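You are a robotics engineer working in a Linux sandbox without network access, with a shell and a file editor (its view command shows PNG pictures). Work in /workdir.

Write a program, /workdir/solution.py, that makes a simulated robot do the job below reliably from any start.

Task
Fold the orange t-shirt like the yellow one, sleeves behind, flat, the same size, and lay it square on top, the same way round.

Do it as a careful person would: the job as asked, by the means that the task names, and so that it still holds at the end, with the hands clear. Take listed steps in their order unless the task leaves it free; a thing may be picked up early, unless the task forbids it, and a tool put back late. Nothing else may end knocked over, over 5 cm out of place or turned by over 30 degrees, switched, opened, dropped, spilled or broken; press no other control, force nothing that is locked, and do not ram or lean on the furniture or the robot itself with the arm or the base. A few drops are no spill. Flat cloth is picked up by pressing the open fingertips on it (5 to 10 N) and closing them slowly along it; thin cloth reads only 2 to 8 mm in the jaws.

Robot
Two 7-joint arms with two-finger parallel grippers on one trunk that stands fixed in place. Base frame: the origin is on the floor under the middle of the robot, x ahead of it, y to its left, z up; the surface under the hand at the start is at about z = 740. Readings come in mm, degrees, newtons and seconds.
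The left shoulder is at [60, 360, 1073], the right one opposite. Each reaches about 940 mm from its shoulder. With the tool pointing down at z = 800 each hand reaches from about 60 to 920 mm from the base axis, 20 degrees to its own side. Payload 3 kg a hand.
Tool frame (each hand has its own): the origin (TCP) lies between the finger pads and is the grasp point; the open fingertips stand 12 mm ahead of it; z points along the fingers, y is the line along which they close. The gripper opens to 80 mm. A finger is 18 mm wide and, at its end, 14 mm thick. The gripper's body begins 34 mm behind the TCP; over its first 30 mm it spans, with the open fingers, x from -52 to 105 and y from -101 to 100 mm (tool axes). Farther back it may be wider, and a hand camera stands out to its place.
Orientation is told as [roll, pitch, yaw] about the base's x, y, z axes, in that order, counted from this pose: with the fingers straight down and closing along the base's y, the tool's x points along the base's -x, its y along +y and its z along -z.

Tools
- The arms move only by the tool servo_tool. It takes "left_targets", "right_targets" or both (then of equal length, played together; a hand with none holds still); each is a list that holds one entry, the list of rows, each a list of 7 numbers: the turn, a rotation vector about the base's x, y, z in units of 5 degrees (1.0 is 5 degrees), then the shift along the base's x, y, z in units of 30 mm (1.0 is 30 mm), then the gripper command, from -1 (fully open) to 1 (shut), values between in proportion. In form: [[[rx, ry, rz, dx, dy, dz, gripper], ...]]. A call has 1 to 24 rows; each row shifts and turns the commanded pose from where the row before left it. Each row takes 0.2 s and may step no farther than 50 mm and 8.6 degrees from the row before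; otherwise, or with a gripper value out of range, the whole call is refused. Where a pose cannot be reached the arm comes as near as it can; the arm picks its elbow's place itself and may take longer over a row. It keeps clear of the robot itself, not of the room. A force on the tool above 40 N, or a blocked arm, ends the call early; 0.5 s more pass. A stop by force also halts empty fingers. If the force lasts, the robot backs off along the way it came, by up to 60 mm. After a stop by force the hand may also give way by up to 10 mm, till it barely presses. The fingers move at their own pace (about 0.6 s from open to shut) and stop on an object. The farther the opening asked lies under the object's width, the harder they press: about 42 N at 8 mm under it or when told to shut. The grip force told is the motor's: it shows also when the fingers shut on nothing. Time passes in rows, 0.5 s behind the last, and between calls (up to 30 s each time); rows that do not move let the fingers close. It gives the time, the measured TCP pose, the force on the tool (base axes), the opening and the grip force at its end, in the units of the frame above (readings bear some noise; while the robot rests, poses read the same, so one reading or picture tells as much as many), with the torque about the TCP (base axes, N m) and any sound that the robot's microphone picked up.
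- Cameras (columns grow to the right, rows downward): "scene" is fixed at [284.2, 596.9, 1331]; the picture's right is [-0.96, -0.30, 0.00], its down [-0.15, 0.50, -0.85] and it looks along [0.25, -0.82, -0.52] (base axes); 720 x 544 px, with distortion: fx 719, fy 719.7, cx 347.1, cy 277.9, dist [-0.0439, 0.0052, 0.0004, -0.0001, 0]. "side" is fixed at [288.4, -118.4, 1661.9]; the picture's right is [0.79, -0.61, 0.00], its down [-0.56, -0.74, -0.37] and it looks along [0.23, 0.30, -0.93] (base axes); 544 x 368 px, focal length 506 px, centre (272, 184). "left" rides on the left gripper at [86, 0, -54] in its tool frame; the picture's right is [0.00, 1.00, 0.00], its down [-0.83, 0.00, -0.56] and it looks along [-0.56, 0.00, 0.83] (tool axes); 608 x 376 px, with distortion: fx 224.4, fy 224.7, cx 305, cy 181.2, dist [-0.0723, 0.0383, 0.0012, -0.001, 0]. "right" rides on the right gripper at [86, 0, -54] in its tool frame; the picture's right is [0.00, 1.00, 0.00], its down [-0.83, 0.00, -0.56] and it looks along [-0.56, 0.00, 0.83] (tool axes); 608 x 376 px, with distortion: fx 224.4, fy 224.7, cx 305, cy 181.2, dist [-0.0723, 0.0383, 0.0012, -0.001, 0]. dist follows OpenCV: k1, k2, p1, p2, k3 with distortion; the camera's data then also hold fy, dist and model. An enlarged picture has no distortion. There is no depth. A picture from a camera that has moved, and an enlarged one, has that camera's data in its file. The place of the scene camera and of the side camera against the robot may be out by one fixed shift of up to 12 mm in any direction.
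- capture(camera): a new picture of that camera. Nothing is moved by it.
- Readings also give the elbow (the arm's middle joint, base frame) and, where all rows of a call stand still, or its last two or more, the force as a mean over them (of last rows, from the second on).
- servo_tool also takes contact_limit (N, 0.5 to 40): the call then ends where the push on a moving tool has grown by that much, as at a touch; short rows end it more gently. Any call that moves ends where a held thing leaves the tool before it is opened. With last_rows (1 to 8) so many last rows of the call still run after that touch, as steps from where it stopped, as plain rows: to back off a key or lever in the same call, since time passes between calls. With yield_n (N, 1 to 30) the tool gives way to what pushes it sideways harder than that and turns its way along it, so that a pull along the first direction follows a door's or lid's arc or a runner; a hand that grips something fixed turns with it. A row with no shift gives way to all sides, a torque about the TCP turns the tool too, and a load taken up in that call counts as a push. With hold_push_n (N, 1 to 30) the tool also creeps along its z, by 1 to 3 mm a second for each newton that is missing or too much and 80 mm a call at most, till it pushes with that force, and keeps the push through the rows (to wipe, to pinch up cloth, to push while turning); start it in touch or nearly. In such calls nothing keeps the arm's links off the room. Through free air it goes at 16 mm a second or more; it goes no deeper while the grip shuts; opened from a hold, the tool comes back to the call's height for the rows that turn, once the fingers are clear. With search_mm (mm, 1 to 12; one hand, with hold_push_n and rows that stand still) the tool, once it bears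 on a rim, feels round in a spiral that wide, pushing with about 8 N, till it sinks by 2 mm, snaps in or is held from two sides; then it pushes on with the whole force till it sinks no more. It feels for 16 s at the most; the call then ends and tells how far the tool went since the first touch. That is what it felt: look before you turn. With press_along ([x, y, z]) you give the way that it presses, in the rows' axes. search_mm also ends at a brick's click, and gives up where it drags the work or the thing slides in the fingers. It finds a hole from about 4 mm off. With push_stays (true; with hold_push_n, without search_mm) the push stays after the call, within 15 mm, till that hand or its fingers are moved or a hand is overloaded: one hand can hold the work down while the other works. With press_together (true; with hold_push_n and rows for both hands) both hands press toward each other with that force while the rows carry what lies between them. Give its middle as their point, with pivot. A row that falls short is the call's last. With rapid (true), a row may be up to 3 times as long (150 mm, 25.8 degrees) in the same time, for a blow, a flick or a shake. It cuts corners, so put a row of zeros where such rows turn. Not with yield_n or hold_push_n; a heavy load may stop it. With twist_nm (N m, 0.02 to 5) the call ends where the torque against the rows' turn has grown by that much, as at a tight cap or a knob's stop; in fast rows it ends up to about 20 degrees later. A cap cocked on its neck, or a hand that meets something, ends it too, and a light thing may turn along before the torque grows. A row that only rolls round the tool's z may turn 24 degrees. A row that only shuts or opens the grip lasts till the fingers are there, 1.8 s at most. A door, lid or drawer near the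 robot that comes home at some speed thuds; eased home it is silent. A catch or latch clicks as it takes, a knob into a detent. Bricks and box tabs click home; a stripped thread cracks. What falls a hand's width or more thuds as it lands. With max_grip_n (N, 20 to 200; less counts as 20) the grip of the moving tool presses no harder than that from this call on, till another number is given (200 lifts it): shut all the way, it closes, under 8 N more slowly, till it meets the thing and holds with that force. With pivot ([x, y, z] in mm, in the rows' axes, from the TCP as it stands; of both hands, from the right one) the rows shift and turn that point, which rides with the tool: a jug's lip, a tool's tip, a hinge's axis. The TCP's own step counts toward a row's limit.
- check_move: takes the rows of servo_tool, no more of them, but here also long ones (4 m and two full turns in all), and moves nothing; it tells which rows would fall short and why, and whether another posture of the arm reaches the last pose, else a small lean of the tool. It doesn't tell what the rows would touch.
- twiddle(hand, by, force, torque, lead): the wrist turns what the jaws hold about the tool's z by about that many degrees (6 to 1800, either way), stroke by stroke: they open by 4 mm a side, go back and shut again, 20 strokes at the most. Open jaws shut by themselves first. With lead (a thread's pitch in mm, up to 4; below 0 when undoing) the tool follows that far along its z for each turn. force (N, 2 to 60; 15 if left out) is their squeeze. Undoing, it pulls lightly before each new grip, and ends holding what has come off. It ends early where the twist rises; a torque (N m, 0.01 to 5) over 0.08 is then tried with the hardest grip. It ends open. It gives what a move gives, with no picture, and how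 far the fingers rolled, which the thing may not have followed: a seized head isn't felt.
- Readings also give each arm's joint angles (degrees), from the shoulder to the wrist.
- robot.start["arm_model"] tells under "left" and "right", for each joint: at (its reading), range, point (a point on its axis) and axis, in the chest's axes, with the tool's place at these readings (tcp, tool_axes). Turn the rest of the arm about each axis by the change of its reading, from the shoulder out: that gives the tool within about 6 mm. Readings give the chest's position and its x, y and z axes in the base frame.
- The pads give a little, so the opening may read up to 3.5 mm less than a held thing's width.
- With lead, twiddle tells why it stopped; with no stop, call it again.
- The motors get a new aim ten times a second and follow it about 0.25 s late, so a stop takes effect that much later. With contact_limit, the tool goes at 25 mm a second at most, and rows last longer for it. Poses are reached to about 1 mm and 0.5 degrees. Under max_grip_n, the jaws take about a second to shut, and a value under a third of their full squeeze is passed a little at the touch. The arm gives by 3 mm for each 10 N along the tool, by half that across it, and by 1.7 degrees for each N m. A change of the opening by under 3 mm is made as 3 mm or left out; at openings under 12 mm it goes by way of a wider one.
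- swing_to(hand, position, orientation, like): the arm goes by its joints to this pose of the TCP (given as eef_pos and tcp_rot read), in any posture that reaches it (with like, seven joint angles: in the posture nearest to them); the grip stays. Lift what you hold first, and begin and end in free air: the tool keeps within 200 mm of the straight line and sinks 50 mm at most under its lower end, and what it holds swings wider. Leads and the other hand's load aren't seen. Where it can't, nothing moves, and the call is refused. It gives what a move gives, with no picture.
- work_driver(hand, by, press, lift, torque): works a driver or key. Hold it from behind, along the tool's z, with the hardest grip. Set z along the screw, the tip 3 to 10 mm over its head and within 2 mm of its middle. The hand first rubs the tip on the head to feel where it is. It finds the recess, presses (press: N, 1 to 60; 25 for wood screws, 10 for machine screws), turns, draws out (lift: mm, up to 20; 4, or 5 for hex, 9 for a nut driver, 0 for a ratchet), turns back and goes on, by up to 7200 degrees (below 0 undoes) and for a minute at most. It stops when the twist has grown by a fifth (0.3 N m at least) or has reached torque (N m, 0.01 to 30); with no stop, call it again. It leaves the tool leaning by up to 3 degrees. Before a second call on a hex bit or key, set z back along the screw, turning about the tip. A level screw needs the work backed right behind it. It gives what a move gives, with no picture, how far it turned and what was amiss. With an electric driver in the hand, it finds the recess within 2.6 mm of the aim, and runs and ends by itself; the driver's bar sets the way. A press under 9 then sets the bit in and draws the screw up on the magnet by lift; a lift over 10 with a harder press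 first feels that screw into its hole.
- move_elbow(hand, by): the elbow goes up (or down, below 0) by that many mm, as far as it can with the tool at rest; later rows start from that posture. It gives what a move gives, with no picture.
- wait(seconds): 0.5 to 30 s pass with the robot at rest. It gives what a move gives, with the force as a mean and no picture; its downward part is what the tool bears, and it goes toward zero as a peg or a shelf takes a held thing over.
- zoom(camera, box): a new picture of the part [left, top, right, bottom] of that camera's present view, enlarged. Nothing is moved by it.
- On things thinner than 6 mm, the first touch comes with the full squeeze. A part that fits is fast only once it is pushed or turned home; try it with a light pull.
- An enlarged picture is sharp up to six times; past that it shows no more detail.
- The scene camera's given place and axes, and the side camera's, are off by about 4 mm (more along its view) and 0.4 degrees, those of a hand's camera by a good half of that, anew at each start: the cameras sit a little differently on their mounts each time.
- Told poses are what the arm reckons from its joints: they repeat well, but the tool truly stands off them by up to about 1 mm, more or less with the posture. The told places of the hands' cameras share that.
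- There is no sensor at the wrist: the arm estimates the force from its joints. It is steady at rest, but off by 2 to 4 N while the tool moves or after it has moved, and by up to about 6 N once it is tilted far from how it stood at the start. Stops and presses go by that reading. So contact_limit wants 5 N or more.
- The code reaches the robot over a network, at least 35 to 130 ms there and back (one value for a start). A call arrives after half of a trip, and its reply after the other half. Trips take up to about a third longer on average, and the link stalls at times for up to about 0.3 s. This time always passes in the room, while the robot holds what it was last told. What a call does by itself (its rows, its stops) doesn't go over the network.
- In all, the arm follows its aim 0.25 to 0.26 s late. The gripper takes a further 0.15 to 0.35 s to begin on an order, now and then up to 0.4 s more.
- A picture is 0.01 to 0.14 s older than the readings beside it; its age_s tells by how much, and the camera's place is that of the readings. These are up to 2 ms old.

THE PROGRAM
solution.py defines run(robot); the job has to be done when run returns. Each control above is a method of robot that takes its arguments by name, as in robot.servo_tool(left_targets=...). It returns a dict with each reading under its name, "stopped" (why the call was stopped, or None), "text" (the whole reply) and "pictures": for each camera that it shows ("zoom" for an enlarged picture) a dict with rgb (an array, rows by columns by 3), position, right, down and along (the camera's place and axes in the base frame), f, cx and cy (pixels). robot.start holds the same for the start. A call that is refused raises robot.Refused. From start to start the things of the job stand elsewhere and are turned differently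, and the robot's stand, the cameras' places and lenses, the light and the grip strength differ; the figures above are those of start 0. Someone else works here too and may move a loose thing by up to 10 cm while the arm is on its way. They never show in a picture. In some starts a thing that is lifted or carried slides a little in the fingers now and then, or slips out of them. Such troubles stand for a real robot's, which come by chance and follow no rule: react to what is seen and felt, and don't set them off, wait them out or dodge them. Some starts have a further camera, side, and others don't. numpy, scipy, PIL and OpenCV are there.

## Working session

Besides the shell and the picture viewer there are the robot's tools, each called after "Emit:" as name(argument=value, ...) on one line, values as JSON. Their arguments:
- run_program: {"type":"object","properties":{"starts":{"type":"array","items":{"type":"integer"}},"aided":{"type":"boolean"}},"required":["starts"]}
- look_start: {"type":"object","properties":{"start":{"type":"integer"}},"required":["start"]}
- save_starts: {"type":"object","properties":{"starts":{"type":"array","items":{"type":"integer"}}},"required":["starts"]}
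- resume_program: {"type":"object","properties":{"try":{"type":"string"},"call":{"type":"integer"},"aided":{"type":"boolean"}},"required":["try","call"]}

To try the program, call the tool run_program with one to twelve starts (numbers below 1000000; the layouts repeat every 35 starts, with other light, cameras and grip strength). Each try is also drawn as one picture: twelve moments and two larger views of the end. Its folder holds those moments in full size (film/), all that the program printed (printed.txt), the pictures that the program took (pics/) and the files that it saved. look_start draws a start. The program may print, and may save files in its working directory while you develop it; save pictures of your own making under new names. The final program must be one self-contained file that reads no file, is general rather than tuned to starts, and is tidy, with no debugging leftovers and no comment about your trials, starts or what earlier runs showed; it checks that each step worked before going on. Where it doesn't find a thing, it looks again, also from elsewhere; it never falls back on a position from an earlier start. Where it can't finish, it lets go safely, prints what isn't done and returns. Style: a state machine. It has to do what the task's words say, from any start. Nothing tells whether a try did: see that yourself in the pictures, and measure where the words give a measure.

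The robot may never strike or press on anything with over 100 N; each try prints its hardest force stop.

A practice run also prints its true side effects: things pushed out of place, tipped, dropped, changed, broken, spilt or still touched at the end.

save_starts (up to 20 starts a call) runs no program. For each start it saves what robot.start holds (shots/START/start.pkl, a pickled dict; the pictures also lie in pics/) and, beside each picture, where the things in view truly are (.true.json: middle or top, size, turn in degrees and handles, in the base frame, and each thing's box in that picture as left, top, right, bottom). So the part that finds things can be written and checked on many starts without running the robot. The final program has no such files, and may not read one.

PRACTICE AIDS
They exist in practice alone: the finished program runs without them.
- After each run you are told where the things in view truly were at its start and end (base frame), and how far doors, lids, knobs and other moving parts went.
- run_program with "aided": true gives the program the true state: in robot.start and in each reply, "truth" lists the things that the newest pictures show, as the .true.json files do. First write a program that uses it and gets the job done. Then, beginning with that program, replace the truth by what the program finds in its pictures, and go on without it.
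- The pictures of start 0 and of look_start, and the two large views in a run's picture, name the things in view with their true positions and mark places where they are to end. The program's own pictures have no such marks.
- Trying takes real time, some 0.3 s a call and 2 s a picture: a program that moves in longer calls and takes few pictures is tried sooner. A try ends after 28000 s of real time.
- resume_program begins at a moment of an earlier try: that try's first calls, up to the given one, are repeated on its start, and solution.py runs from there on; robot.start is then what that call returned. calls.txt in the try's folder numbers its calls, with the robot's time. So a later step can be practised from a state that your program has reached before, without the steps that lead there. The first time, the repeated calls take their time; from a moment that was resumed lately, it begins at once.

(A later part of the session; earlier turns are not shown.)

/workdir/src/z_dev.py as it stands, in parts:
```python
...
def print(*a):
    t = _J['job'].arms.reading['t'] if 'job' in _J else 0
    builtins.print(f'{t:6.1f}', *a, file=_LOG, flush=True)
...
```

```bash
cd /workdir && cat src/d_job.py src/z_dev.py
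```

```text
# ---------------------------------------------------------------- the job

class Job:
    """A state machine: each state checks what it is handed and names the next state."""

    ATTEMPTS = 5

    def __init__(self, robot):
        self.arms = Arms(robot)
        self.table = None
        self.pile = None
        self.pile_top = None
        self.shirt_at = None
        self.holder = None
        self.corner_held = False
        self.sleeve_sides = (1, -1)
        self.hang = None
        self.diagonal = None
        self.frame = None
        self.cloth = None
        self.starts = 0

    def run(self):
        state, visits = self.begin, Counter()
        while state is not None:
            name = state.__name__
            if state == self.pick_up:
                visits = Counter({name: visits[name]})
            visits[name] += 1
            if visits[name] > self.ATTEMPTS:
                if state in (self.begin, self.pick_up):
                    raise Trouble(f"{name} failed {self.ATTEMPTS} times")
                self.let_go()
                state = self.pick_up
                continue
            print("state:", name)
            try:
                state = state()
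            except Trouble as trouble:
                print("trouble:", trouble)
                self.let_go()
                state = self.pick_up if state in (self.take_corner, self.lay_out) else state

    # ------------------------------------------------------------ looking

    def survey(self):
        """Maps the table from two heights of view with both hand cameras."""
        for shift in (0, 120, -120):
            views = []
            for x, z, pitch in ((490, 1230, 20), (600, 1250, 0)):
                self.arms.move(Leg({hand: Goal((x, 80 + shift + 190 * SIDE[hand], z), rot(0, pitch), OPEN)
                                    for hand in HANDS}))
                views += [self.arms.view(hand) for hand in HANDS]
            table = Table(views)
            if len(table.shirt) > 500 and len(table.pile) > 500:
                self.table = table
                self.shirt_at = table.shirt.mean(0)
                return
        raise Trouble("the shirt and the pile are not both in sight")

    def view_from_above(self, centre, height, hand=None):
        hand = hand or min(HANDS, key=lambda h: span(h, centre))
        place = vec(centre[0] + 0.06 * height, centre[1], TABLE + height)
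        self.arms.move(Leg({hand: Goal(place, rot(0, 18), OPEN), OTHER[hand]: parked(OTHER[hand])}))
        for each in HANDS:
            self.arms.unwind(each)
        return self.arms.view(hand)

    def look(self, z=TABLE + 6, height=440):
        """The whole shirt from above; where it is not, the table is searched again."""
        for attempt in range(4):
            cloth = Cloth(self.view_from_above(self.shirt_at, height + 30 * attempt), self.shirt_at, z)
            if cloth.area < 12000:
                self.survey()
                continue
            self.shirt_at = cloth.middle()
            if cloth.whole or attempt >= 2:
                return cloth
        raise Trouble("the shirt is not in sight")

    def measure_pile(self):
        """The yellow shirt's outline, and its height from two views side by side."""
        centre = self.table.pile.mean(0) if self.pile is None else self.pile.frame.origin
        for _ in range(3):
            level = TABLE + 30
            views = [self.view_from_above(centre + (0, offset), 350, "left") for offset in (-60, 60)]
            outlines = [yellow_points(view, centre, level) for view in views]
            if all(outline is not None for outline in outlines):
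                break
            self.survey()
            centre = self.table.pile.mean(0)
        else:
            raise Trouble("the pile is not in sight")
        eyes = np.array([view.picture["position"] for view in views])
        middles = np.array([Square(outline).frame.origin for outline in outlines])
        slopes = (middles - eyes[:, :2]) / (level - eyes[:, 2:])
        spread = slopes[1] - slopes[0]
        rise = np.clip((middles[0] - middles[1]) @ spread / (spread @ spread), -25, 100)
        squares = [Square(outline + (outline - eye[:2]) * rise / (level - eye[2]))
                   for outline, eye in zip(outlines, eyes)]
        self.pile = squares[0]
        self.pile.frame = Frame((squares[0].frame.origin + squares[1].frame.origin) / 2,
                                (squares[0].frame.heading + squares[1].frame.heading) / 2)
        self.pile_top = level + rise + 10

    # ------------------------------------------------------------ handling

    def pinch(self, cloth, targets, opening, top=TABLE + 4, force=9.0):
        """Presses the open fingertips on the cloth and shuts them; targets: hand -> place, rotation."""
        arms, down = self.arms, {}
        for hand, (place, rotation) in targets.items():
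            rotation = leaned(hand, vec(*place, top + 12), rotation, arms.floor, keep_jaws_level=True)
            lift = 9 * abs(rotation.apply([1, 0, 0])[2])
            down[hand] = Goal(vec(*place, top + lift) - 12 * rotation.apply([0, 0, -1]), rotation, opening)

        def above(height, rows=1):
            return Leg({hand: goal._replace(position=goal.position + (0, 0, height))
                        for hand, goal in down.items()}, rows=rows)

        idle = {hand: parked(hand) for hand in HANDS if hand not in targets}
        arms.move(Leg({**idle, **above(130).goals}), above(75))
        for hand, (place, _) in targets.items():
            if cloth is not None and not cloth.still_at(arms.view(hand), place, top):
                raise Trouble("the shirt is not where it was")
        arms.move(above(14), above(-4, rows=2))
        arms.press(targets, force)
        arms.move(grip(targets, SHUT))
        self.check_grip(targets)

    def check_grip(self, hands):
        if not all(self.arms.holds(hand) for hand in hands):
            raise Trouble("there is no cloth in the fingers")

    def let_go(self):
        """Puts down on the table whatever is held, and lifts the open hands."""
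        arms = self.arms
        arms.floor = TABLE
        holding = [hand for hand in HANDS if arms.holds(hand)]
        try:
            if holding and max(arms.position(hand)[2] for hand in holding) > TABLE + 130:
                place = laying_place(self.table, (1, -1))
                self.shirt_at = place.world((0, -150))
                if len(holding) == 2:
                    half = np.linalg.norm(arms.position("left") - arms.position("right")) / 2
                    legs = [abreast(place, half, d, z, 15) for d, z in ((-280, 1150), (-50, 810))]
                else:
                    hand = holding[0]
                    legs = [Leg({OTHER[hand]: parked(OTHER[hand])})]
                    legs += [Leg({hand: Goal(place.at(0, d, z), rot(0, 0, -45 * SIDE[hand]))})
                             for d, z in ((-260, 1150), (-30, 800))]
                arms.move(*legs)
        except Trouble as trouble:
            print("trouble:", trouble)
        try:
            arms.move(grip(HANDS, 50), Leg({hand: Goal(
                vec(*arms.position(hand)[:2], max(arms.position(hand)[2], TABLE + 190))) for hand in HANDS}))
        except Trouble as trouble:
            print("trouble:", trouble)

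    def fold_over(self, cloth, side, start, end, opening, height):
        """One hand carries a point of the edge over in an arc and smooths it down."""
        frame = self.frame
        for _ in range(30):
            outer = frame.world(start + (side * (opening / 2 + 12), 0))
            if (self.table.grid.read(self.table.inland, outer) > -8
                    and self.table.grid.read(self.table.room, outer) > 0):
                break
            start, end = start - (2 * side, 0), end + (2 * side, 0)
        hand = HAND_AT[side]
        far = {h: max(span(h, frame.world(start)), span(h, frame.world(end))) for h in HANDS}
        if far[hand] > max(790, far[OTHER[hand]]):
            hand = OTHER[hand]
        self.pinch(cloth, {hand: (frame.world(start), rot(0, 0, frame.heading))}, opening)
        radius, onward = np.linalg.norm(end - start) / 2, unit(end - start)
        arc = [frame.at(*(start + (end - start) * (1 - np.cos(angle)) / 2),
                        TABLE + 17 + height * radius * np.sin(angle) + 14 * angle / np.pi)
               for angle in np.radians([45, 90, 135, 180])]
        self.arms.move(*(Leg({hand: Goal(point)}, 30) for point in arc), grip([hand], 26),
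                       Leg({hand: Goal(frame.at(*(end + 22 * onward), TABLE + 36))}),
                       Leg({hand: Goal(frame.at(*(end + 25 * onward), TABLE + 130))}))

    def pinch_pair(self, cloth, frame, d, opening, top, force):
        half = self.pile.width / 2 - 24
        self.arms.move(abreast(frame, half + 60, d, top + 160, 18, opening))
        goals = abreast(frame, half, d, top, 18).goals
        self.pinch(cloth, {hand: (goal.position[:2], goal.rotation) for hand, goal in goals.items()},
                   opening, top, force)
        return half + 2

    # ------------------------------------------------------------ states

    def begin(self):
        self.arms.move(Leg({hand: Goal((540, 260 * SIDE[hand], 1150), rot(0, 10), OPEN) for hand in HANDS}))
        for hand in HANDS:
            self.arms.unwind(hand, always=True)
        self.survey()
        self.measure_pile()
        return self.pick_up

    def pick_up(self):
        """Lifts the shirt by a sleeve if one can be told, else by a corner that stands out."""
        if self.starts:
            self.survey()
        self.starts += 1
        cloth = self.look(TABLE + 8, 330)

        def allowed(places):
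            return ((self.table.grid.read(self.table.inland, places) > 20)
                    & (self.table.grid.read(self.table.room, places) > 20)
                    & (np.minimum(span("left", places), span("right", places)) < 850))

        yoke, side, misfit = cloth.find_yoke()
        place = yoke.world((side * SLEEVE_GRIP[0], SLEEVE_GRIP[1]))
        hand = HAND_AT[-side if cloth.face_up else side]
        if misfit < 4 and allowed(place) and span(hand, place) < 830:
            heading = wrap(yoke.heading + 90 - 30 * side, 0, 180)
            self.sleeve_sides = (SIDE[hand],)
        else:
            place, heading = cloth.loose_corner(allowed)
            hand = "right" if span("right", place) < max(850, span("left", place)) else "left"
            self.sleeve_sides = (SIDE[hand],) if self.starts == 1 else (1, -1)
        self.pinch(cloth, {hand: (place, rot(0, 0, heading))}, 50, TABLE + 5)
        self.arms.move(self.arms.raised([hand], 150))
        self.holder, self.corner_held = hand, False
        return self.take_corner

    def take_corner(self):
        """The free hand takes the lowest tip of the hanging shirt."""
        arms, holder, taker = self.arms, self.holder, OTHER[self.holder]
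        self.hang = hanging_place(self.table)
        top = vec(*self.hang, TABLE + 650)
        approach = heading_of(top - shoulder_of(taker)) - 45 * SIDE[taker]

        def watching(turn):
            place = vec(*(self.hang - 270 * direction(approach + turn)), TABLE + 275)
            return Goal(place, rot(0, -50, approach + turn), OPEN)

        turns = (-26 * SIDE[taker], 26 * SIDE[taker], 0)
        arms.move(Leg({holder: Goal(top, rot(0, 0, approach + 180 * SIDE[taker])),
                       taker: watching(turns[1])}), pause(HANDS, 0.6))
        for _ in range(3):
            views = []
            for turn in turns:
                arms.move(Leg({taker: watching(turn)}))
                views.append(arms.view(taker))
            self.check_grip([holder])
            tip = lowest_tip(views, arms.position(holder))
            self.diagonal = arms.position(holder)[2] - tip[2]
            rotation = rot(0, -70, approach)
            ahead, place = rotation.apply([0, 0, -1]), tip + (0, 0, 18)
            arms.move(Leg({taker: Goal(place - 110 * ahead, rotation)}),
                      Leg({taker: Goal(place + 5 * ahead)}, 30), grip([taker], SHUT))
            if arms.holds(taker):
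                return self.lay_out
            arms.move(grip([taker], OPEN), Leg({taker: Goal(place - 130 * ahead)}))
        raise Trouble("the hanging tip was missed")

    def lay_out(self):
        """Draws the shirt out between the hands and lays it down, if they hold a diagonal."""
        arms, taker = self.arms, OTHER[self.holder]
        half = (self.diagonal - 17) / 2
        if not DIAGONAL[0] < self.diagonal < DIAGONAL[1]:
            arms.move(abreast(Frame(self.hang, 0), max(half - 30, 90), 0, TABLE + 420))
            outward = arms.aim[self.holder].position + (0, 120 * SIDE[self.holder], 40)
            arms.move(grip([self.holder], OPEN), Leg({self.holder: Goal(outward)}))
            self.holder, self.sleeve_sides = taker, (1, -1)
            return self.take_corner
        place = laying_place(self.table, self.sleeve_sides)
        end = abreast(place, half - 2, 0, TABLE + 30)
        for hand, goal in end.goals.items():
            if self.table.grid.read(self.table.room, goal.position[:2]) < 130:
                end.goals[hand] = goal._replace(position=vec(*goal.position[:2], self.pile_top + 28))
        arms.move(abreast(place, half - 32, -260, TABLE + 390), abreast(place, half, -340, TABLE + 330))
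        self.check_grip(HANDS)
        arms.move(end, grip(HANDS, 36))
        arms.move(arms.raised(HANDS, 90))
        self.shirt_at = place.world((0, -130))
        return self.draw_flat

    def draw_flat(self):
        """Lifts the shirt by its shoulders and draws it toward the robot, flat and face down."""
        arms = self.arms
        self.survey()
        cloth = self.look()
        yoke, _, misfit = cloth.find_yoke()
        if self.frame is not None:
            body, errors = cloth.find_body(self.frame)
            if misfit > 4.5 and np.median(errors) < 4:
                yoke, misfit = body, 0.0
        if cloth.face_up or misfit > 4.5 or abs(wrap(yoke.heading)) > 75:
            return self.pick_up
        half, inset = SHOULDER_GRIP
        targets = {}
        for hand in HANDS:
            places = yoke.world([(SIDE[hand] * half, inset + more) for more in range(0, 32, 2)])
            inside = ((cloth.grid.read(cloth.depth, places) > 8)
                      & (self.table.grid.read(self.table.inland, places) > 12))
            if not inside.any() or span(hand, places[0]) > 850:
                return self.pick_up
            targets[hand] = places[np.argmax(inside)], rot(0, 0, wrap(yoke.heading) - 90 * SIDE[hand])
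        self.pinch(cloth, targets, 44)
        self.frame = frame = folding_place(self.table)
        far = max((d for d in range(400, 470, 5) if all(
            span(hand, frame.world((SIDE[hand] * half, d))) < 890 for hand in HANDS)), default=400)
        half += 2
        arms.move(arms.raised(HANDS, 150), abreast(frame, half, 230, TABLE + 450),
                  abreast(frame, half, far - 15, TABLE + 450), pause(HANDS, 0.4))
        self.check_grip(HANDS)
        arms.move(abreast(frame, half, far, TABLE + 400), abreast(frame, half, inset - 7, TABLE + 28),
                  grip(HANDS, 36))
        arms.move(arms.raised(HANDS, 90))
        self.shirt_at = frame.world((0, LENGTH / 2))
        return self.check_flat

    def check_flat(self):
        cloth = self.look()
        frame, errors = cloth.find_body(self.frame)
        collar = cloth.grid.read(cloth.depth, frame.world(trace(YOKE[2:], 10)[0]))
        if cloth.face_up or np.percentile(errors, 85) > 12 or np.mean(abs(collar)) > 14:
            return self.draw_flat
        self.frame, self.cloth = frame, cloth
        return self.fold_sides

    def fold_sides(self):
        """Folds the sleeves onto the back, then the hem corners, till a strip is left."""
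        half, frame = self.pile.width / 2 + 2, self.frame
        cloth, self.cloth = self.cloth or self.look(), None
        for _ in range(5):
            local = frame.local(cloth.points)
            upper, lower = local[local[:, 1] < 225], local[local[:, 1] > 260]
            if cloth.face_up or min(len(upper), len(lower)) < 4000:
                return self.pick_up
            sleeves = [side for side in (-1, 1) if (side * upper[:, 0]).max() > half + 60]
            corners = [side for side in (-1, 1) if (side * lower[:, 0]).max() > half + 14]
            for side in sleeves:
                start = upper[np.argmax(upper @ (side, 0.1))] + (-17 * side, 2)
                beyond = np.linalg.norm(start - (side * SHOULDER[0], SHOULDER[1])) - 30
                end = vec(side * (2 * half - SHOULDER[0]), SHOULDER[1]) + beyond * unit((-side, 0.75))
                self.fold_over(cloth if side == sleeves[0] else None, side, start, end, 44, 0.7)
            for side in [] if sleeves else corners:
                start = lower[np.argmax(lower @ (side, 0.15))] + (-14 * side, -16)
                end = vec(side * (2 * half - HALF_WIDTH + 20), LENGTH - 18)
                self.fold_over(cloth if side == corners[0] else None, side, start, end, 40, 0.8)
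            if not sleeves and not corners:
                self.cloth = cloth
                return self.turn_over
            cloth = self.look()
        return self.pick_up

    def turn_over(self):
        """Both hands bring the collar end over onto the hem, so that the front comes on top."""
        arms = self.arms
        cloth, self.cloth = self.cloth or self.look(), None
        box, width, length = box_of(cloth.points, self.frame.heading)
        if cloth.face_up:
            return self.carry
        if abs(length - LENGTH) > 35 or not -25 < width - self.pile.width < 35:
            return self.pick_up
        frame = box.moved(d=-length / 2)
        inset = next((d for d in range(28, 70, 2) if all(
            self.table.grid.read(self.table.inland, frame.world((u, d - 26))) > 0 for u in (-70, 70))), 70)
        end = 2 * (self.pile.length + 9) - inset - 19

        def fits(pull):
            places = {hand: frame.world((70 * SIDE[hand], end + 60 - pull)) for hand in HANDS}
            return all(span(hand, place) < 800 and self.table.grid.read(self.table.room, place) > 105
                       for hand, place in places.items()) or frame.world((0, inset - pull))[0] < 245

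        pull = next((pull for pull in range(0, 170, 10) if fits(pull)), 170)
        half = self.pinch_pair(cloth, frame, inset, 44, TABLE + 8, 9)
        frame = frame.moved(d=-pull)
        radius = (end - inset) / 2
        legs = [abreast(frame, half, inset, TABLE + 40, 18, step=40)] if pull else []
        legs += [abreast(frame, half, inset + radius * (1 - np.cos(angle)),
                         TABLE + 25 + 0.8 * radius * np.sin(angle) + 10 * angle / np.pi, 18, step=49)
                 for angle in np.radians([60, 120, 180])]
        arms.move(*legs, grip(HANDS, 30), abreast(frame, half, end + 60, TABLE + 40, 18, step=25),
                  abreast(frame, half + 60, end + 60, TABLE + 140, 18))
        self.shirt_at = frame.world((0, end - 60))
        return self.carry

    def carry(self):
        """Takes the packet by its folded end and draws it onto the pile from the far side."""
        arms = self.arms
        self.measure_pile()
        cloth = self.look(TABLE + 14, 360)
        packet = Packet(cloth, self.frame.heading)
        if not packet.fits(self.pile):
            return self.pick_up
        inset, opening = 35, 50
        frame = packet.frame.moved(d=-packet.length / 2)
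        half = self.pinch_pair(cloth, frame, inset, opening, TABLE + 16, 12)
        hanging = packet.length - inset - opening / 2 + 12
        pile, top = self.pile.frame, self.pile_top
        arms.move(abreast(frame, half, inset + 25, TABLE + 120, 18),
                  abreast(frame, half, inset + 130, top + hanging + 45, 18))
        arms.floor = top

        def over(d, z, step=48.0):
            leg = abreast(pile, half, d, z, 18, step=step)
            leg.goals["right"] = leg.goals["right"]._replace(rotation=rot(0, -26, pile.heading + 90))
            return leg

        far = max((d for d in range(-40, 145, 5)
                   if span("right", pile.world((-half, d))) < 905), default=-40)
        arms.move(over(far - 40, top + hanging + 40), over(far, top + hanging + 25), pause(HANDS, 0.6))
        self.check_grip(HANDS)
        end = -self.pile.length / 2 + inset + 12
        arms.move(over(end + 8, top + 44, 30), over(end, top + 34), grip(HANDS, 30))
        arms.move(arms.raised(HANDS, 70))
        arms.floor = TABLE
        arms.move(Leg({"right": Goal(arms.aim["right"].position + (0, -200, 80))}))
        self.shirt_at = pile.origin
        return self.check_pile

    def check_pile(self):
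        cloth = self.look(self.pile_top + 12, 360)
        packet = Packet(cloth, self.pile.frame.heading)
        print("packet:", self.pile.frame.local(packet.frame.origin).round(),
              round(packet.frame.heading - self.pile.frame.heading, 1), round(packet.width), round(packet.length))
        return None


def run(robot):
    job = Job(robot)
    try:
        job.run()
        print("The orange t-shirt lies folded on the pile.")
    except (Trouble, robot.Refused) as trouble:
        job.let_go()
        print("Not done: the orange t-shirt is not folded on the pile;", trouble)


# ======== development tail
import pickle, os, time, traceback, builtins
_LOG = open('log.txt', 'w'); _LOOKS = []; _J = {}; _T0 = time.time()
def print(*a):
    t = _J['job'].arms.reading['t'] if 'job' in _J else 0
    builtins.print(f'{t:6.1f}', *a, file=_LOG, flush=True)
def _r(x):
    return np.round(x).astype(int).tolist()
_truth = {}; _CAP = 260
def _wrap(cls, name, after):
    f = getattr(cls, name)
    def g(self, *a, **k):
        if cls is Job: _J['job'] = self
        out = f(self, *a, **k); after(self, out, *a, **k); return out
    g.__name__ = name; setattr(cls, name, g)
class _Spy:
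    def __init__(s, r): s._r = r; s.n = 0
    def __getattr__(s, k):
        v = getattr(s._r, k)
        if k in ('start', 'Refused') or not callable(v): return v
        def f(**kw):
            o = v(**kw); s.n += 1
            if o.get('t', 0) > _CAP: raise TimeoutError('cap')
            for t in o.get('truth') or []: _truth[t['name'].split()[-2]] = t
            if o['stopped'] or 'short by' in o['text']:
                print('!!', s.n, [l[:150] for l in o['text'].split('\n') if not re.match(r'(t:|left_|right_|chest|left j|right j|stops so)', l)], *[(_r(o[h+'_eef_pos']), _r(o[h+'_joint angles'])) for h in HANDS])
            for p in (o.get('pictures') or {}).values(): _J['pic'] = p
            return o
        return f
def _looked(self, cloth, *a, **k):
    st = [f.name for f in traceback.extract_stack() if f.name not in ('g', '_looked', 'look')][-1]
    T = _truth.get('orange', {})
    print('  look', st, 'call', self.arms.robot.n, 'area', int(cloth.area), 'up' if cloth.face_up else '', '' if cloth.whole else 'CUT', 'top', T.get('top_z'))
    _LOOKS.append((st, _J['pic'], T, _r(cloth.middle()), (self.pile.frame.origin, self.pile.frame.heading, self.pile.width, self.pile.length) if self.pile else None)); pickle.dump(_LOOKS, open('looks.pkl', 'wb'))
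_wrap(Job, 'look', _looked)
_wrap(Job, 'run', lambda *a: None)
_wrap(Job, 'measure_pile', lambda s, o: print('  pile', _r(s.pile.frame.origin), round(s.pile.frame.heading, 1), _r([s.pile.width, s.pile.length, s.pile_top]), _truth.get('yellow', {}).get('centre'), _truth.get('yellow', {}).get('yaw')))
_wrap(Job, 'pinch', lambda s, o, c, t, *a, **k: print('  pinch call', s.arms.robot.n, *[f"{h[0]}{_r(s.arms.position(h))} F{s.arms.reading[h+'_ft_force'][2]} w{s.arms.reading[h+'_width']}" for h in t]))
_wrap(Cloth, 'find_yoke', lambda s, o: print('  yoke', _r(o[0].origin), round(o[0].heading), o[1], round(o[2], 1)))
_wrap(Cloth, 'find_body', lambda s, o, g: print('  body', _r(o[0].origin), round(o[0].heading, 1), np.percentile(o[1], [50, 85, 100]).round(1), 'collar', np.mean(abs(s.grid.read(s.depth, o[0].world(trace(YOKE[2:], 10)[0])))).round(1), 'plan', _r(g.origin), g.heading))
_wrap(Packet, '__init__', lambda s, o, *a: print('  packet', _r([s.width, s.length]), round(s.filled, 2), round(s.frame.heading, 1)))
_tip = lowest_tip
def lowest_tip(views, top):
    t = _tip(views, top); o = _truth.get('orange', {}).get('own_corners')
    print('  tip', _r(t), 'len', round(top[2] - t[2]), o and min(o, key=lambda p: p[2]), o and [int(p[2]) for p in o]); return t
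_run = run
def run(robot):
    try: _run(_Spy(robot))
    except Exception: print(traceback.format_exc())
    print('end real', int(time.time() - _T0))
```

```bash
cd /workdir && for s in 425 429 422 428 443; do echo "== $s"; cut -c1-230 runs/016_start$s/log.txt | head -24; done
```

```text
== 425
   0.0 state: begin
  14.9   pile [470, 399] 0.0 [190, 222, 772] [467.0, 397.0, 771.0] -90.0
  14.9 state: pick_up
  17.4   look pick_up call 15 area 28004 up  top 814.0
  17.4   yoke [379, -9] 39 1 8.7
  26.4   pinch call 19 r[469, 168, 757] F7.4 w5.1
  27.8 state: take_corner
  27.8 !! 21 ['left hand out of reach, approached as far as the arm can: row 12 (row 12: joint 4 at its end (1 is at the shoulder); short by 25.0 mm and 5.0 degrees)'] ([390, 245, 1009], [-13, -47, 28, 174, 87, 48, -104]) ([520, 0
  31.1 !! 22 ['left hand out of reach, approached as far as the arm can: row 1 (row 1: joint 4 at its end (1 is at the shoulder); short by 23.0 mm and 5.0 degrees)'] ([389, 242, 1010], [-22, -51, 35, 174, 90, 56, -104]) ([521, -1,
  31.9 !! 23 ['left hand out of reach, approached as far as the arm can: row 1 (row 1: joint 4 at its end (1 is at the shoulder); short by 21.0 mm and 4.0 degrees)'] ([389, 240, 1011], [-21, -52, 35, 174, 90, 56, -104]) ([519, 0, 
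  32.7 !! 24 ['left hand out of reach, approached as far as the arm can: row 1 (row 1: joint 4 at its end (1 is at the shoulder); short by 20.0 mm and 4.0 degrees)'] ([389, 240, 1011], [-21, -51, 35, 174, 90, 56, -105]) ([520, 0, 
  35.5 !! 27 ['left hand out of reach, approached as far as the arm can: row 7 (row 7: joint 4 at its end (1 is at the shoulder); short by 12.0 mm and 2.0 degrees)'] ([385, 228, 1014], [-21, -51, 34, 174, 91, 59, -110]) ([520, 0, 
  40.5   tip [512, -111, 964] len 426 [575.0, -4.0, 933.0] [933, 1094, 1377, 954]
  49.5 state: lay_out
  54.3 state: take_corner
  54.3 !! 34 ['right hand out of reach, approached as far as the arm can: row 8 (row 8: joint 4 at its end (1 is at the shoulder); short by 14.0 mm and 3.0 degrees)'] ([521, 0, 1390], [1, 19, 55, 53, -19, 109, -50]) ([381, -230, 1
  56.9 !! 35 ['right hand out of reach, approached as far as the arm can: row 1 (row 1: joint 4 at its end (1 is at the shoulder); short by 12.0 mm and 3.0 degrees)'] ([520, 1, 1391], [0, 19, 55, 53, -18, 109, -50]) ([381, -229, 1
  57.8 !! 36 ['right hand out of reach, approached as far as the arm can: row 1 (row 1: joint 4 at its end (1 is at the shoulder); short by 12.0 mm and 3.0 degrees)'] ([521, 0, 1389], [1, 19, 55, 53, -18, 108, -51]) ([381, -229, 1
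  58.6 !! 37 ['right hand out of reach, approached as far as the arm can: row 1 (row 1: joint 4 at its end (1 is at the shoulder); short by 12.0 mm and 3.0 degrees)'] ([519, 0, 1390], [1, 20, 55, 53, -18, 109, -50]) ([381, -230, 1
  61.4 !! 40 ['right hand out of reach, approached as far as the arm can: row 7 (row 7: joint 4 at its end (1 is at the shoulder); short by 12.0 mm and 2.0 degrees)'] ([520, 0, 1390], [1, 20, 55, 53, -18, 109, -50]) ([384, -227, 1
  65.6   tip [537, -96, 1124] len 267 [515.0, 6.0, 881.0] [1036, 881, 921, 1363]
  70.8 state: lay_out
  76.8 state: take_corner
  76.8 !! 47 ['left hand out of reach, approached as far as the arm can: row 8 (row 8: joint 4 at its end (1 is at the shoulder); short by 15.0 mm and 4.0 degrees)'] ([382, 226, 1027], [-3, -48, 20, 174, 80, 44, -102]) ([521, -2, 
== 429
   0.0 state: begin
  13.7   pile [452, 343] 27.7 [187, 220, 778] [457.0, 344.0, 771.0] -63.0
  13.7 state: pick_up
  17.1   look pick_up call 15 area 28636 up  top 814.0
  17.1   yoke [386, 167] 314 -1 9.2
  25.1   pinch call 19 r[441, 32, 757] F8.0 w6.8
  26.4 state: take_corner
  26.4 !! 21 ['left hand out of reach, approached as far as the arm can: row 13 (row 13: joint 4 at its end (1 is at the shoulder); short by 24.0 mm and 5.0 degrees)'] ([390, 243, 1011], [-22, -52, 35, 174, 90, 56, -104]) ([522, 0
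  29.9 !! 22 ['left hand out of reach, approached as far as the arm can: row 1 (row 1: joint 4 at its end (1 is at the shoulder); short by 23.0 mm and 5.0 degrees)'] ([390, 242, 1011], [-21, -52, 35, 174, 90, 56, -104]) ([520, 1, 
  30.7 !! 23 ['left hand out of reach, approached as far as the arm can: row 1 (row 1: joint 4 at its end (1 is at the shoulder); short by 22.0 mm and 5.0 degrees)'] ([389, 241, 1011], [-21, -52, 35, 174, 90, 56, -104]) ([520, -1,
  31.6 !! 24 ['left hand out of reach, approached as far as the arm can: row 1 (row 1: joint 4 at its end (1 is at the shoulder); short by 21.0 mm and 4.0 degrees)'] ([389, 240, 1012], [-21, -52, 35, 174, 90, 56, -104]) ([520, 0, 
  34.5 !! 27 ['left hand out of reach, approached as far as the arm can: row 7 (row 7: joint 4 at its end (1 is at the shoulder); short by 11.0 mm and 2.0 degrees)'] ([384, 228, 1015], [-18, -50, 32, 174, 90, 57, -109]) ([520, 0, 
  37.7   tip [524, -15, 1048] len 342 [574.0, -54.0, 950.0] [950, 1114, 1384, 1167]
  43.2 state: lay_out
  47.9 state: take_corner
  47.9 !! 34 ['right hand out of reach, approached as far as the arm can: row 8 (row 8: joint 4 at its end (1 is at the shoulder); short by 15.0 mm and 4.0 degrees)'] ([520, 0, 1391], [-1, 20, 59, 53, -20, 109, -50]) ([382, -229, 
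  50.2 !! 35 ['right hand out of reach, approached as far as the arm can: row 1 (row 1: joint 4 at its end (1 is at the shoulder); short by 14.0 mm and 3.0 degrees)'] ([520, -1, 1390], [-1, 20, 59, 53, -20, 109, -50]) ([381, -229,
  51.2 !! 36 ['right hand out of reach, approached as far as the arm can: row 1 (row 1: joint 4 at its end (1 is at the shoulder); short by 13.0 mm and 3.0 degrees)'] ([520, 0, 1390], [-1, 20, 59, 53, -20, 109, -50]) ([381, -229, 
  52.0 !! 37 ['right hand out of reach, approached as far as the arm can: row 1 (row 1: joint 4 at its end (1 is at the shoulder); short by 12.0 mm and 3.0 degrees)'] ([520, 0, 1391], [-1, 20, 59, 53, -20, 109, -50]) ([381, -228, 
  54.8 !! 40 ['right hand out of reach, approached as far as the arm can: row 7 (row 7: joint 4 at its end (1 is at the shoulder); short by 12.0 mm and 2.0 degrees)'] ([520, 0, 1391], [-1, 20, 59, 53, -20, 109, -50]) ([384, -228, 
  58.3   tip [491, -123, 1063] len 327 [578.0, -32.0, 1016.0] [1272, 1319, 1016, 1208]
  65.3 !! 48 ['right hand out of reach, approached as far as the arm can: row 7 (row 7: joint 4 at its end (1 is at the shoulder); short by 11.0 mm and 2.0 degrees)'] ([520, 1, 1390], [-1, 20, 59, 53, -20, 109, -50]) ([385, -228, 
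  70.2   tip [494, -116, 1057] len 333 [578.0, -30.0, 1017.0] [1272, 1319, 1017, 1208]
  78.0 !! 56 ['right hand out of reach, approached as far as the arm can: row 7 (row 7: joint 4 at its end (1 is at the shoulder); short by 12.0 mm and 3.0 degrees)'] ([520, 0, 1390], [-1, 20, 59, 53, -20, 109, -50]) ([384, -228, 
== 422
   0.0 state: begin
  14.5   pile [565, 68] -10.2 [185, 219, 782] [566.0, 64.0, 771.0] -100.0
  14.5 state: pick_up
  17.5   look pick_up call 15 area 27912 up  top 814.0
  17.5   yoke [632, -94] 195 1 9.7
  25.0   pinch call 20 r[656, -231, 756] F12.0 w7.0
  26.5 state: take_corner
  35.9   tip [496, -160, 1100] len 291 [570.0, -206.0, 951.0] [951, 1110, 1384, 1164]
  40.8 state: lay_out
  45.2 state: take_corner
  45.2 !! 32 ['right hand out of reach, approached as far as the arm can: row 8 (row 8: joint 4 at its end (1 is at the shoulder); short by 18.0 mm and 4.0 degrees)'] ([519, -139, 1365], [29, 16, 25, 63, -8, 80, -57]) ([359, -343,
  48.2 !! 33 ['right hand out of reach, approached as far as the arm can: row 1 (row 1: joint 4 at its end (1 is at the shoulder); short by 22.0 mm and 6.0 degrees)'] ([520, -144, 1377], [29, 17, 25, 60, -9, 80, -58]) ([358, -342,
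  49.2 !! 34 ['right hand out of reach, approached as far as the arm can: row 1 (row 1: joint 4 at its end (1 is at the shoulder); short by 23.0 mm and 6.0 degrees)'] ([520, -147, 1384], [30, 18, 25, 58, -9, 80, -58]) ([358, -342,
  49.9 !! 35 ['right hand out of reach, approached as far as the arm can: row 1 (row 1: joint 4 at its end (1 is at the shoulder); short by 23.0 mm and 6.0 degrees)'] ([520, -149, 1386], [30, 18, 25, 58, -10, 80, -59]) ([358, -342
  50.6 !! 36 ['right hand out of reach, approached as far as the arm can: row 1 (row 1: joint 4 at its end (1 is at the shoulder); short by 23.0 mm and 6.0 degrees)'] ([520, -149, 1388], [30, 18, 25, 58, -9, 80, -58]) ([358, -342,
  51.4 !! 37 ['right hand out of reach, approached as far as the arm can: row 1 (row 1: joint 4 at its end (1 is at the shoulder); short by 23.0 mm and 6.0 degrees)'] ([519, -149, 1389], [30, 18, 25, 58, -10, 80, -58]) ([358, -342
  52.1 !! 38 ['right hand out of reach, approached as far as the arm can: row 1 (row 1: joint 4 at its end (1 is at the shoulder); short by 23.0 mm and 6.0 degrees)'] ([520, -150, 1390], [30, 18, 25, 57, -10, 80, -59]) ([358, -342
  52.9 !! 39 ['right hand out of reach, approached as far as the arm can: row 1 (row 1: joint 4 at its end (1 is at the shoulder); short by 23.0 mm and 6.0 degrees)'] ([520, -150, 1390], [30, 18, 25, 57, -10, 80, -59]) ([358, -342
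  53.6 !! 40 ['right hand out of reach, approached as far as the arm can: row 1 (row 1: joint 4 at its end (1 is at the shoulder); short by 23.0 mm and 6.0 degrees)'] ([521, -149, 1390], [30, 18, 25, 57, -10, 80, -59]) ([358, -342
  54.4 !! 41 ['right hand out of reach, approached as far as the arm can: row 1 (row 1: joint 4 at its end (1 is at the shoulder); short by 23.0 mm and 6.0 degrees)'] ([519, -150, 1390], [30, 18, 25, 57, -10, 81, -58]) ([358, -342
  55.1 !! 42 ['right hand out of reach, approached as far as the arm can: row 1 (row 1: joint 4 at its end (1 is at the shoulder); short by 23.0 mm and 6.0 degrees)'] ([520, -150, 1391], [30, 18, 25, 56, -10, 81, -59]) ([358, -342
  55.9 !! 43 ['right hand out of reach, approached as far as the arm can: row 1 (row 1: joint 4 at its end (1 is at the shoulder); short by 23.0 mm and 6.0 degrees)'] ([520, -150, 1389], [30, 18, 25, 57, -10, 81, -59]) ([358, -342
  56.6 !! 44 ['right hand out of reach, approached as far as the arm can: row 1 (row 1: joint 4 at its end (1 is at the shoulder); short by 23.0 mm and 6.0 degrees)'] ([520, -150, 1390], [30, 18, 25, 56, -10, 81, -59]) ([358, -342
  57.3 trouble: a place is out of reach
== 428
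   0.0 state: begin
  12.9   pile [428, 457] 1.3 [186, 219, 776] [429.0, 457.0, 771.0] -89.0
  12.9 state: pick_up
  16.4   look pick_up call 15 area 28984 up  top 814.0
  16.4   yoke [471, 207] 222 1 9.1
  29.2   pinch call 20 r[553, 99, 756] F8.6 w7.6
  30.6 state: take_corner
  30.6 !! 22 ['left hand out of reach, approached as far as the arm can: row 11 (row 11: joint 4 at its end (1 is at the shoulder); short by 22.0 mm and 5.0 degrees)'] ([389, 242, 1012], [-22, -52, 35, 174, 90, 57, -104]) ([522, -
  34.2 !! 23 ['left hand out of reach, approached as far as the arm can: row 1 (row 1: joint 4 at its end (1 is at the shoulder); short by 22.0 mm and 4.0 degrees)'] ([389, 241, 1011], [-22, -52, 36, 174, 90, 57, -104]) ([520, 0, 
  35.0 !! 24 ['left hand out of reach, approached as far as the arm can: row 1 (row 1: joint 4 at its end (1 is at the shoulder); short by 21.0 mm and 4.0 degrees)'] ([389, 241, 1012], [-22, -52, 35, 174, 90, 57, -105]) ([520, 0, 
  36.0 !! 25 ['left hand out of reach, approached as far as the arm can: row 1 (row 1: joint 4 at its end (1 is at the shoulder); short by 21.0 mm and 3.0 degrees)'] ([388, 240, 1012], [-22, -52, 35, 174, 90, 57, -105]) ([519, 0, 
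  38.9 !! 28 ['left hand out of reach, approached as far as the arm can: row 7 (row 7: joint 4 at its end (1 is at the shoulder); short by 11.0 mm and 2.0 degrees)'] ([383, 227, 1016], [-18, -50, 31, 174, 90, 57, -109]) ([520, 0, 
  43.2   tip [530, 15, 1027] len 363 [559.0, -34.0, 944.0] [944, 1104, 1386, 1163]
  48.1 state: lay_out
  52.7 state: take_corner
  52.7 !! 35 ['right hand out of reach, approached as far as the arm can: row 8 (row 8: joint 4 at its end (1 is at the shoulder); short by 12.0 mm and 3.0 degrees)'] ([521, 0, 1391], [0, 21, 57, 52, -20, 110, -50]) ([382, -228, 1
  55.5 !! 36 ['right hand out of reach, approached as far as the arm can: row 1 (row 1: joint 4 at its end (1 is at the shoulder); short by 12.0 mm and 3.0 degrees)'] ([520, 0, 1390], [-1, 20, 58, 54, -19, 108, -50]) ([382, -228, 
  56.4 !! 37 ['right hand out of reach, approached as far as the arm can: row 1 (row 1: joint 4 at its end (1 is at the shoulder); short by 12.0 mm and 3.0 degrees)'] ([520, 0, 1390], [-1, 20, 58, 54, -19, 108, -50]) ([382, -228, 
  57.2 !! 38 ['right hand out of reach, approached as far as the arm can: row 1 (row 1: joint 4 at its end (1 is at the shoulder); short by 12.0 mm and 3.0 degrees)'] ([520, 0, 1390], [0, 20, 58, 53, -19, 109, -50]) ([382, -228, 1
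  60.0 !! 41 ['right hand out of reach, approached as far as the arm can: row 7 (row 7: joint 4 at its end (1 is at the shoulder); short by 12.0 mm and 2.0 degrees)'] ([521, 1, 1390], [0, 20, 57, 53, -19, 109, -50]) ([384, -228, 1
  64.3   tip [507, -100, 991] len 399 [469.0, -50.0, 1000.0] [1287, 1252, 1000, 1018]
  72.8 state: lay_out
  77.7 state: take_corner
  77.7 !! 48 ['left hand out of reach, approached as far as the arm can: row 8 (row 8: joint 4 at its end (1 is at the shoulder); short by 13.0 mm and 3.0 degrees)'] ([382, 230, 1025], [-24, -58, 38, 174, 89, 63, -105]) ([520, 1, 
== 443
   0.0 state: begin
  40.9 trouble: the pile is not in sight
  43.0 state: begin
  78.7 trouble: the pile is not in sight
  80.6 state: begin
 121.6 trouble: the pile is not in sight
 123.5 state: begin
 163.8 trouble: the pile is not in sight
 165.7 state: begin
 205.3 trouble: the pile is not in sight
 208.0 Not done: the orange t-shirt is not folded on the pile; begin failed 5 times
 208.0 end real 388
```

```bash
cd /workdir && cat tmp/lk.py tmp/lg.py tmp/geo.py | head -120; python - <<'E'
import pickle
s=pickle.load(open('shots/0/start.pkl','rb'))
for j in s['arm_model']['left']['joints'] if 'joints' in s['arm_model']['left'] else s['arm_model']['left']: print(j)
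E
```

```text
import sys; sys.path.insert(0,'/workdir/tmp')
from geo import *
# lk.py RUN tags ncols res radius [max per run] [starts]
run=sys.argv[1]; tags=sys.argv[2].split(','); n=int(sys.argv[3]); res=float(sys.argv[4]); R=float(sys.argv[5]); sl=eval('slice('+sys.argv[6]+')') if len(sys.argv)>6 else slice(None)
only=eval(sys.argv[7]) if len(sys.argv)>7 else None
ims=[]
for d in sorted(glob.glob(f'/workdir/runs/{run}_start*'),key=lambda s:int(s.split('start')[1])):
    s=int(d.split('start')[1])
    if only and s not in only: continue
    try: L=pickle.load(open(d+'/looks.pkl','rb'))
    except Exception: continue
    for tag,p,T,c,pile in [l for l in L if tags==['all'] or l[0] in tags][sl]:
        z=795 if tag in('check_pile','adjust') else 748
        if z>790: c=pile[0]
        o=ortho(p,c[0]-R,c[0]+R,c[1]-R,c[1]+R,z,res); o=np.uint8(np.clip(o*(150/max(60,np.percentile(o[...,0],60))),0,255))
        if z>790:
            a=np.radians(pile[1]); dd=np.array([np.cos(a),np.sin(a)]); uu=np.array([-dd[1],dd[0]])
            q=np.array([uu*i*pile[2]/2+dd*j*pile[3]/2 for i,j in ((1,1),(1,-1),(-1,-1),(-1,1))]); cv2.polylines(o,[((R-q[:,::-1])/res).astype('i4')],True,(0,0,255))
        cv2.putText(o,f'{s} {tag[:7]} {T.get("top_z","")}',(3,12),0,.42,(0,255,255)); ims.append(o)
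save('/workdir/tmp/a.png',tile(ims,n))
import sys,glob,re
for d in sorted(glob.glob(f'/workdir/runs/{sys.argv[1]}*')):
    out=[]
    for l in open(d+'/log.txt'):
        m=re.match(r'\s*([\d.]+) (state|trouble|!!|end|Not|The)(.*)',l)
        if m:
            if m[2]=='state': out.append(m[3][2:].strip().replace('take_corner','corner').replace('check_','c_').replace('draw_flat','draw').replace('fold_sides','sides'))
            elif m[2]=='trouble': out.append('<'+m[3][2:45]+'>')
            elif m[2]=='!!': out.append('!')
            else: out.append(m[1]+' '+m[2]+m[3][:70])
        elif 'Error' in l: out.append(l.strip()[:80])
    print(d.split('start')[1],f"L{int(d.split('start')[1])%35}:",' '.join(out))
import numpy as np, cv2, pickle, json, glob
def project(p, P):
    P=np.asarray(P,float); d=P-np.asarray(p['position'])
    x=d@np.asarray(p['right']); y=d@np.asarray(p['down']); z=d@np.asarray(p['along'])
    ok=z>1
    z=np.where(ok,z,1); x=x/z; y=y/z
    r2=x*x+y*y
    if 'dist' in p and p['dist'] is not None:
        k1,k2,p1,p2,k3=p['dist']
        s=1+k1*r2+k2*r2*r2+k3*r2**3
        x,y=x*s+2*p1*x*y+p2*(r2+2*x*x), y*s+p1*(r2+2*y*y)+2*p2*x*y
    u=p['f']*x+p['cx']; v=p.get('fy',p['f'])*y+p['cy']
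    u=np.where(ok&(r2<4),u,-1e4)
    return u,v
def ortho(p, x0,x1,y0,y1,z,res=2.0):
    xs=np.arange(x1,x0,-res); ys=np.arange(y1,y0,-res)
    X,Y=np.meshgrid(xs,ys,indexing='ij')
    u,v=project(p,np.stack([X,Y,np.full_like(X,z)],-1))
    return cv2.remap(p['rgb'],u.astype('f4'),v.astype('f4'),cv2.INTER_LINEAR)
def truth(i):
    th={}
    for f in glob.glob(f'shots/{i}/pics/*.true.json'):
        for t in json.load(open(f))['things']: th[t['name']]=t
    return th
def loadpic(f):
    p=json.load(open(f.replace('.png','.json'))); p['rgb']=cv2.imread(f)[...,::-1].copy(); return p
def save(f,im): cv2.imwrite(f,np.ascontiguousarray(im[...,::-1]) if im.ndim==3 else im)
def tile(ims,n):
    h=max(i.shape[0] for i in ims); w=max(i.shape[1] for i in ims)
    ims=[np.pad(i,((0,h-i.shape[0]),(0,w-i.shape[1]),(0,0))) for i in ims]
    while len(ims)%n: ims.append(np.zeros_like(ims[0]))
    return np.vstack([np.hstack(ims[k:k+n]) for k in range(0,len(ims),n)])
at
range
point
axis
slides
tcp
tool_axes
```

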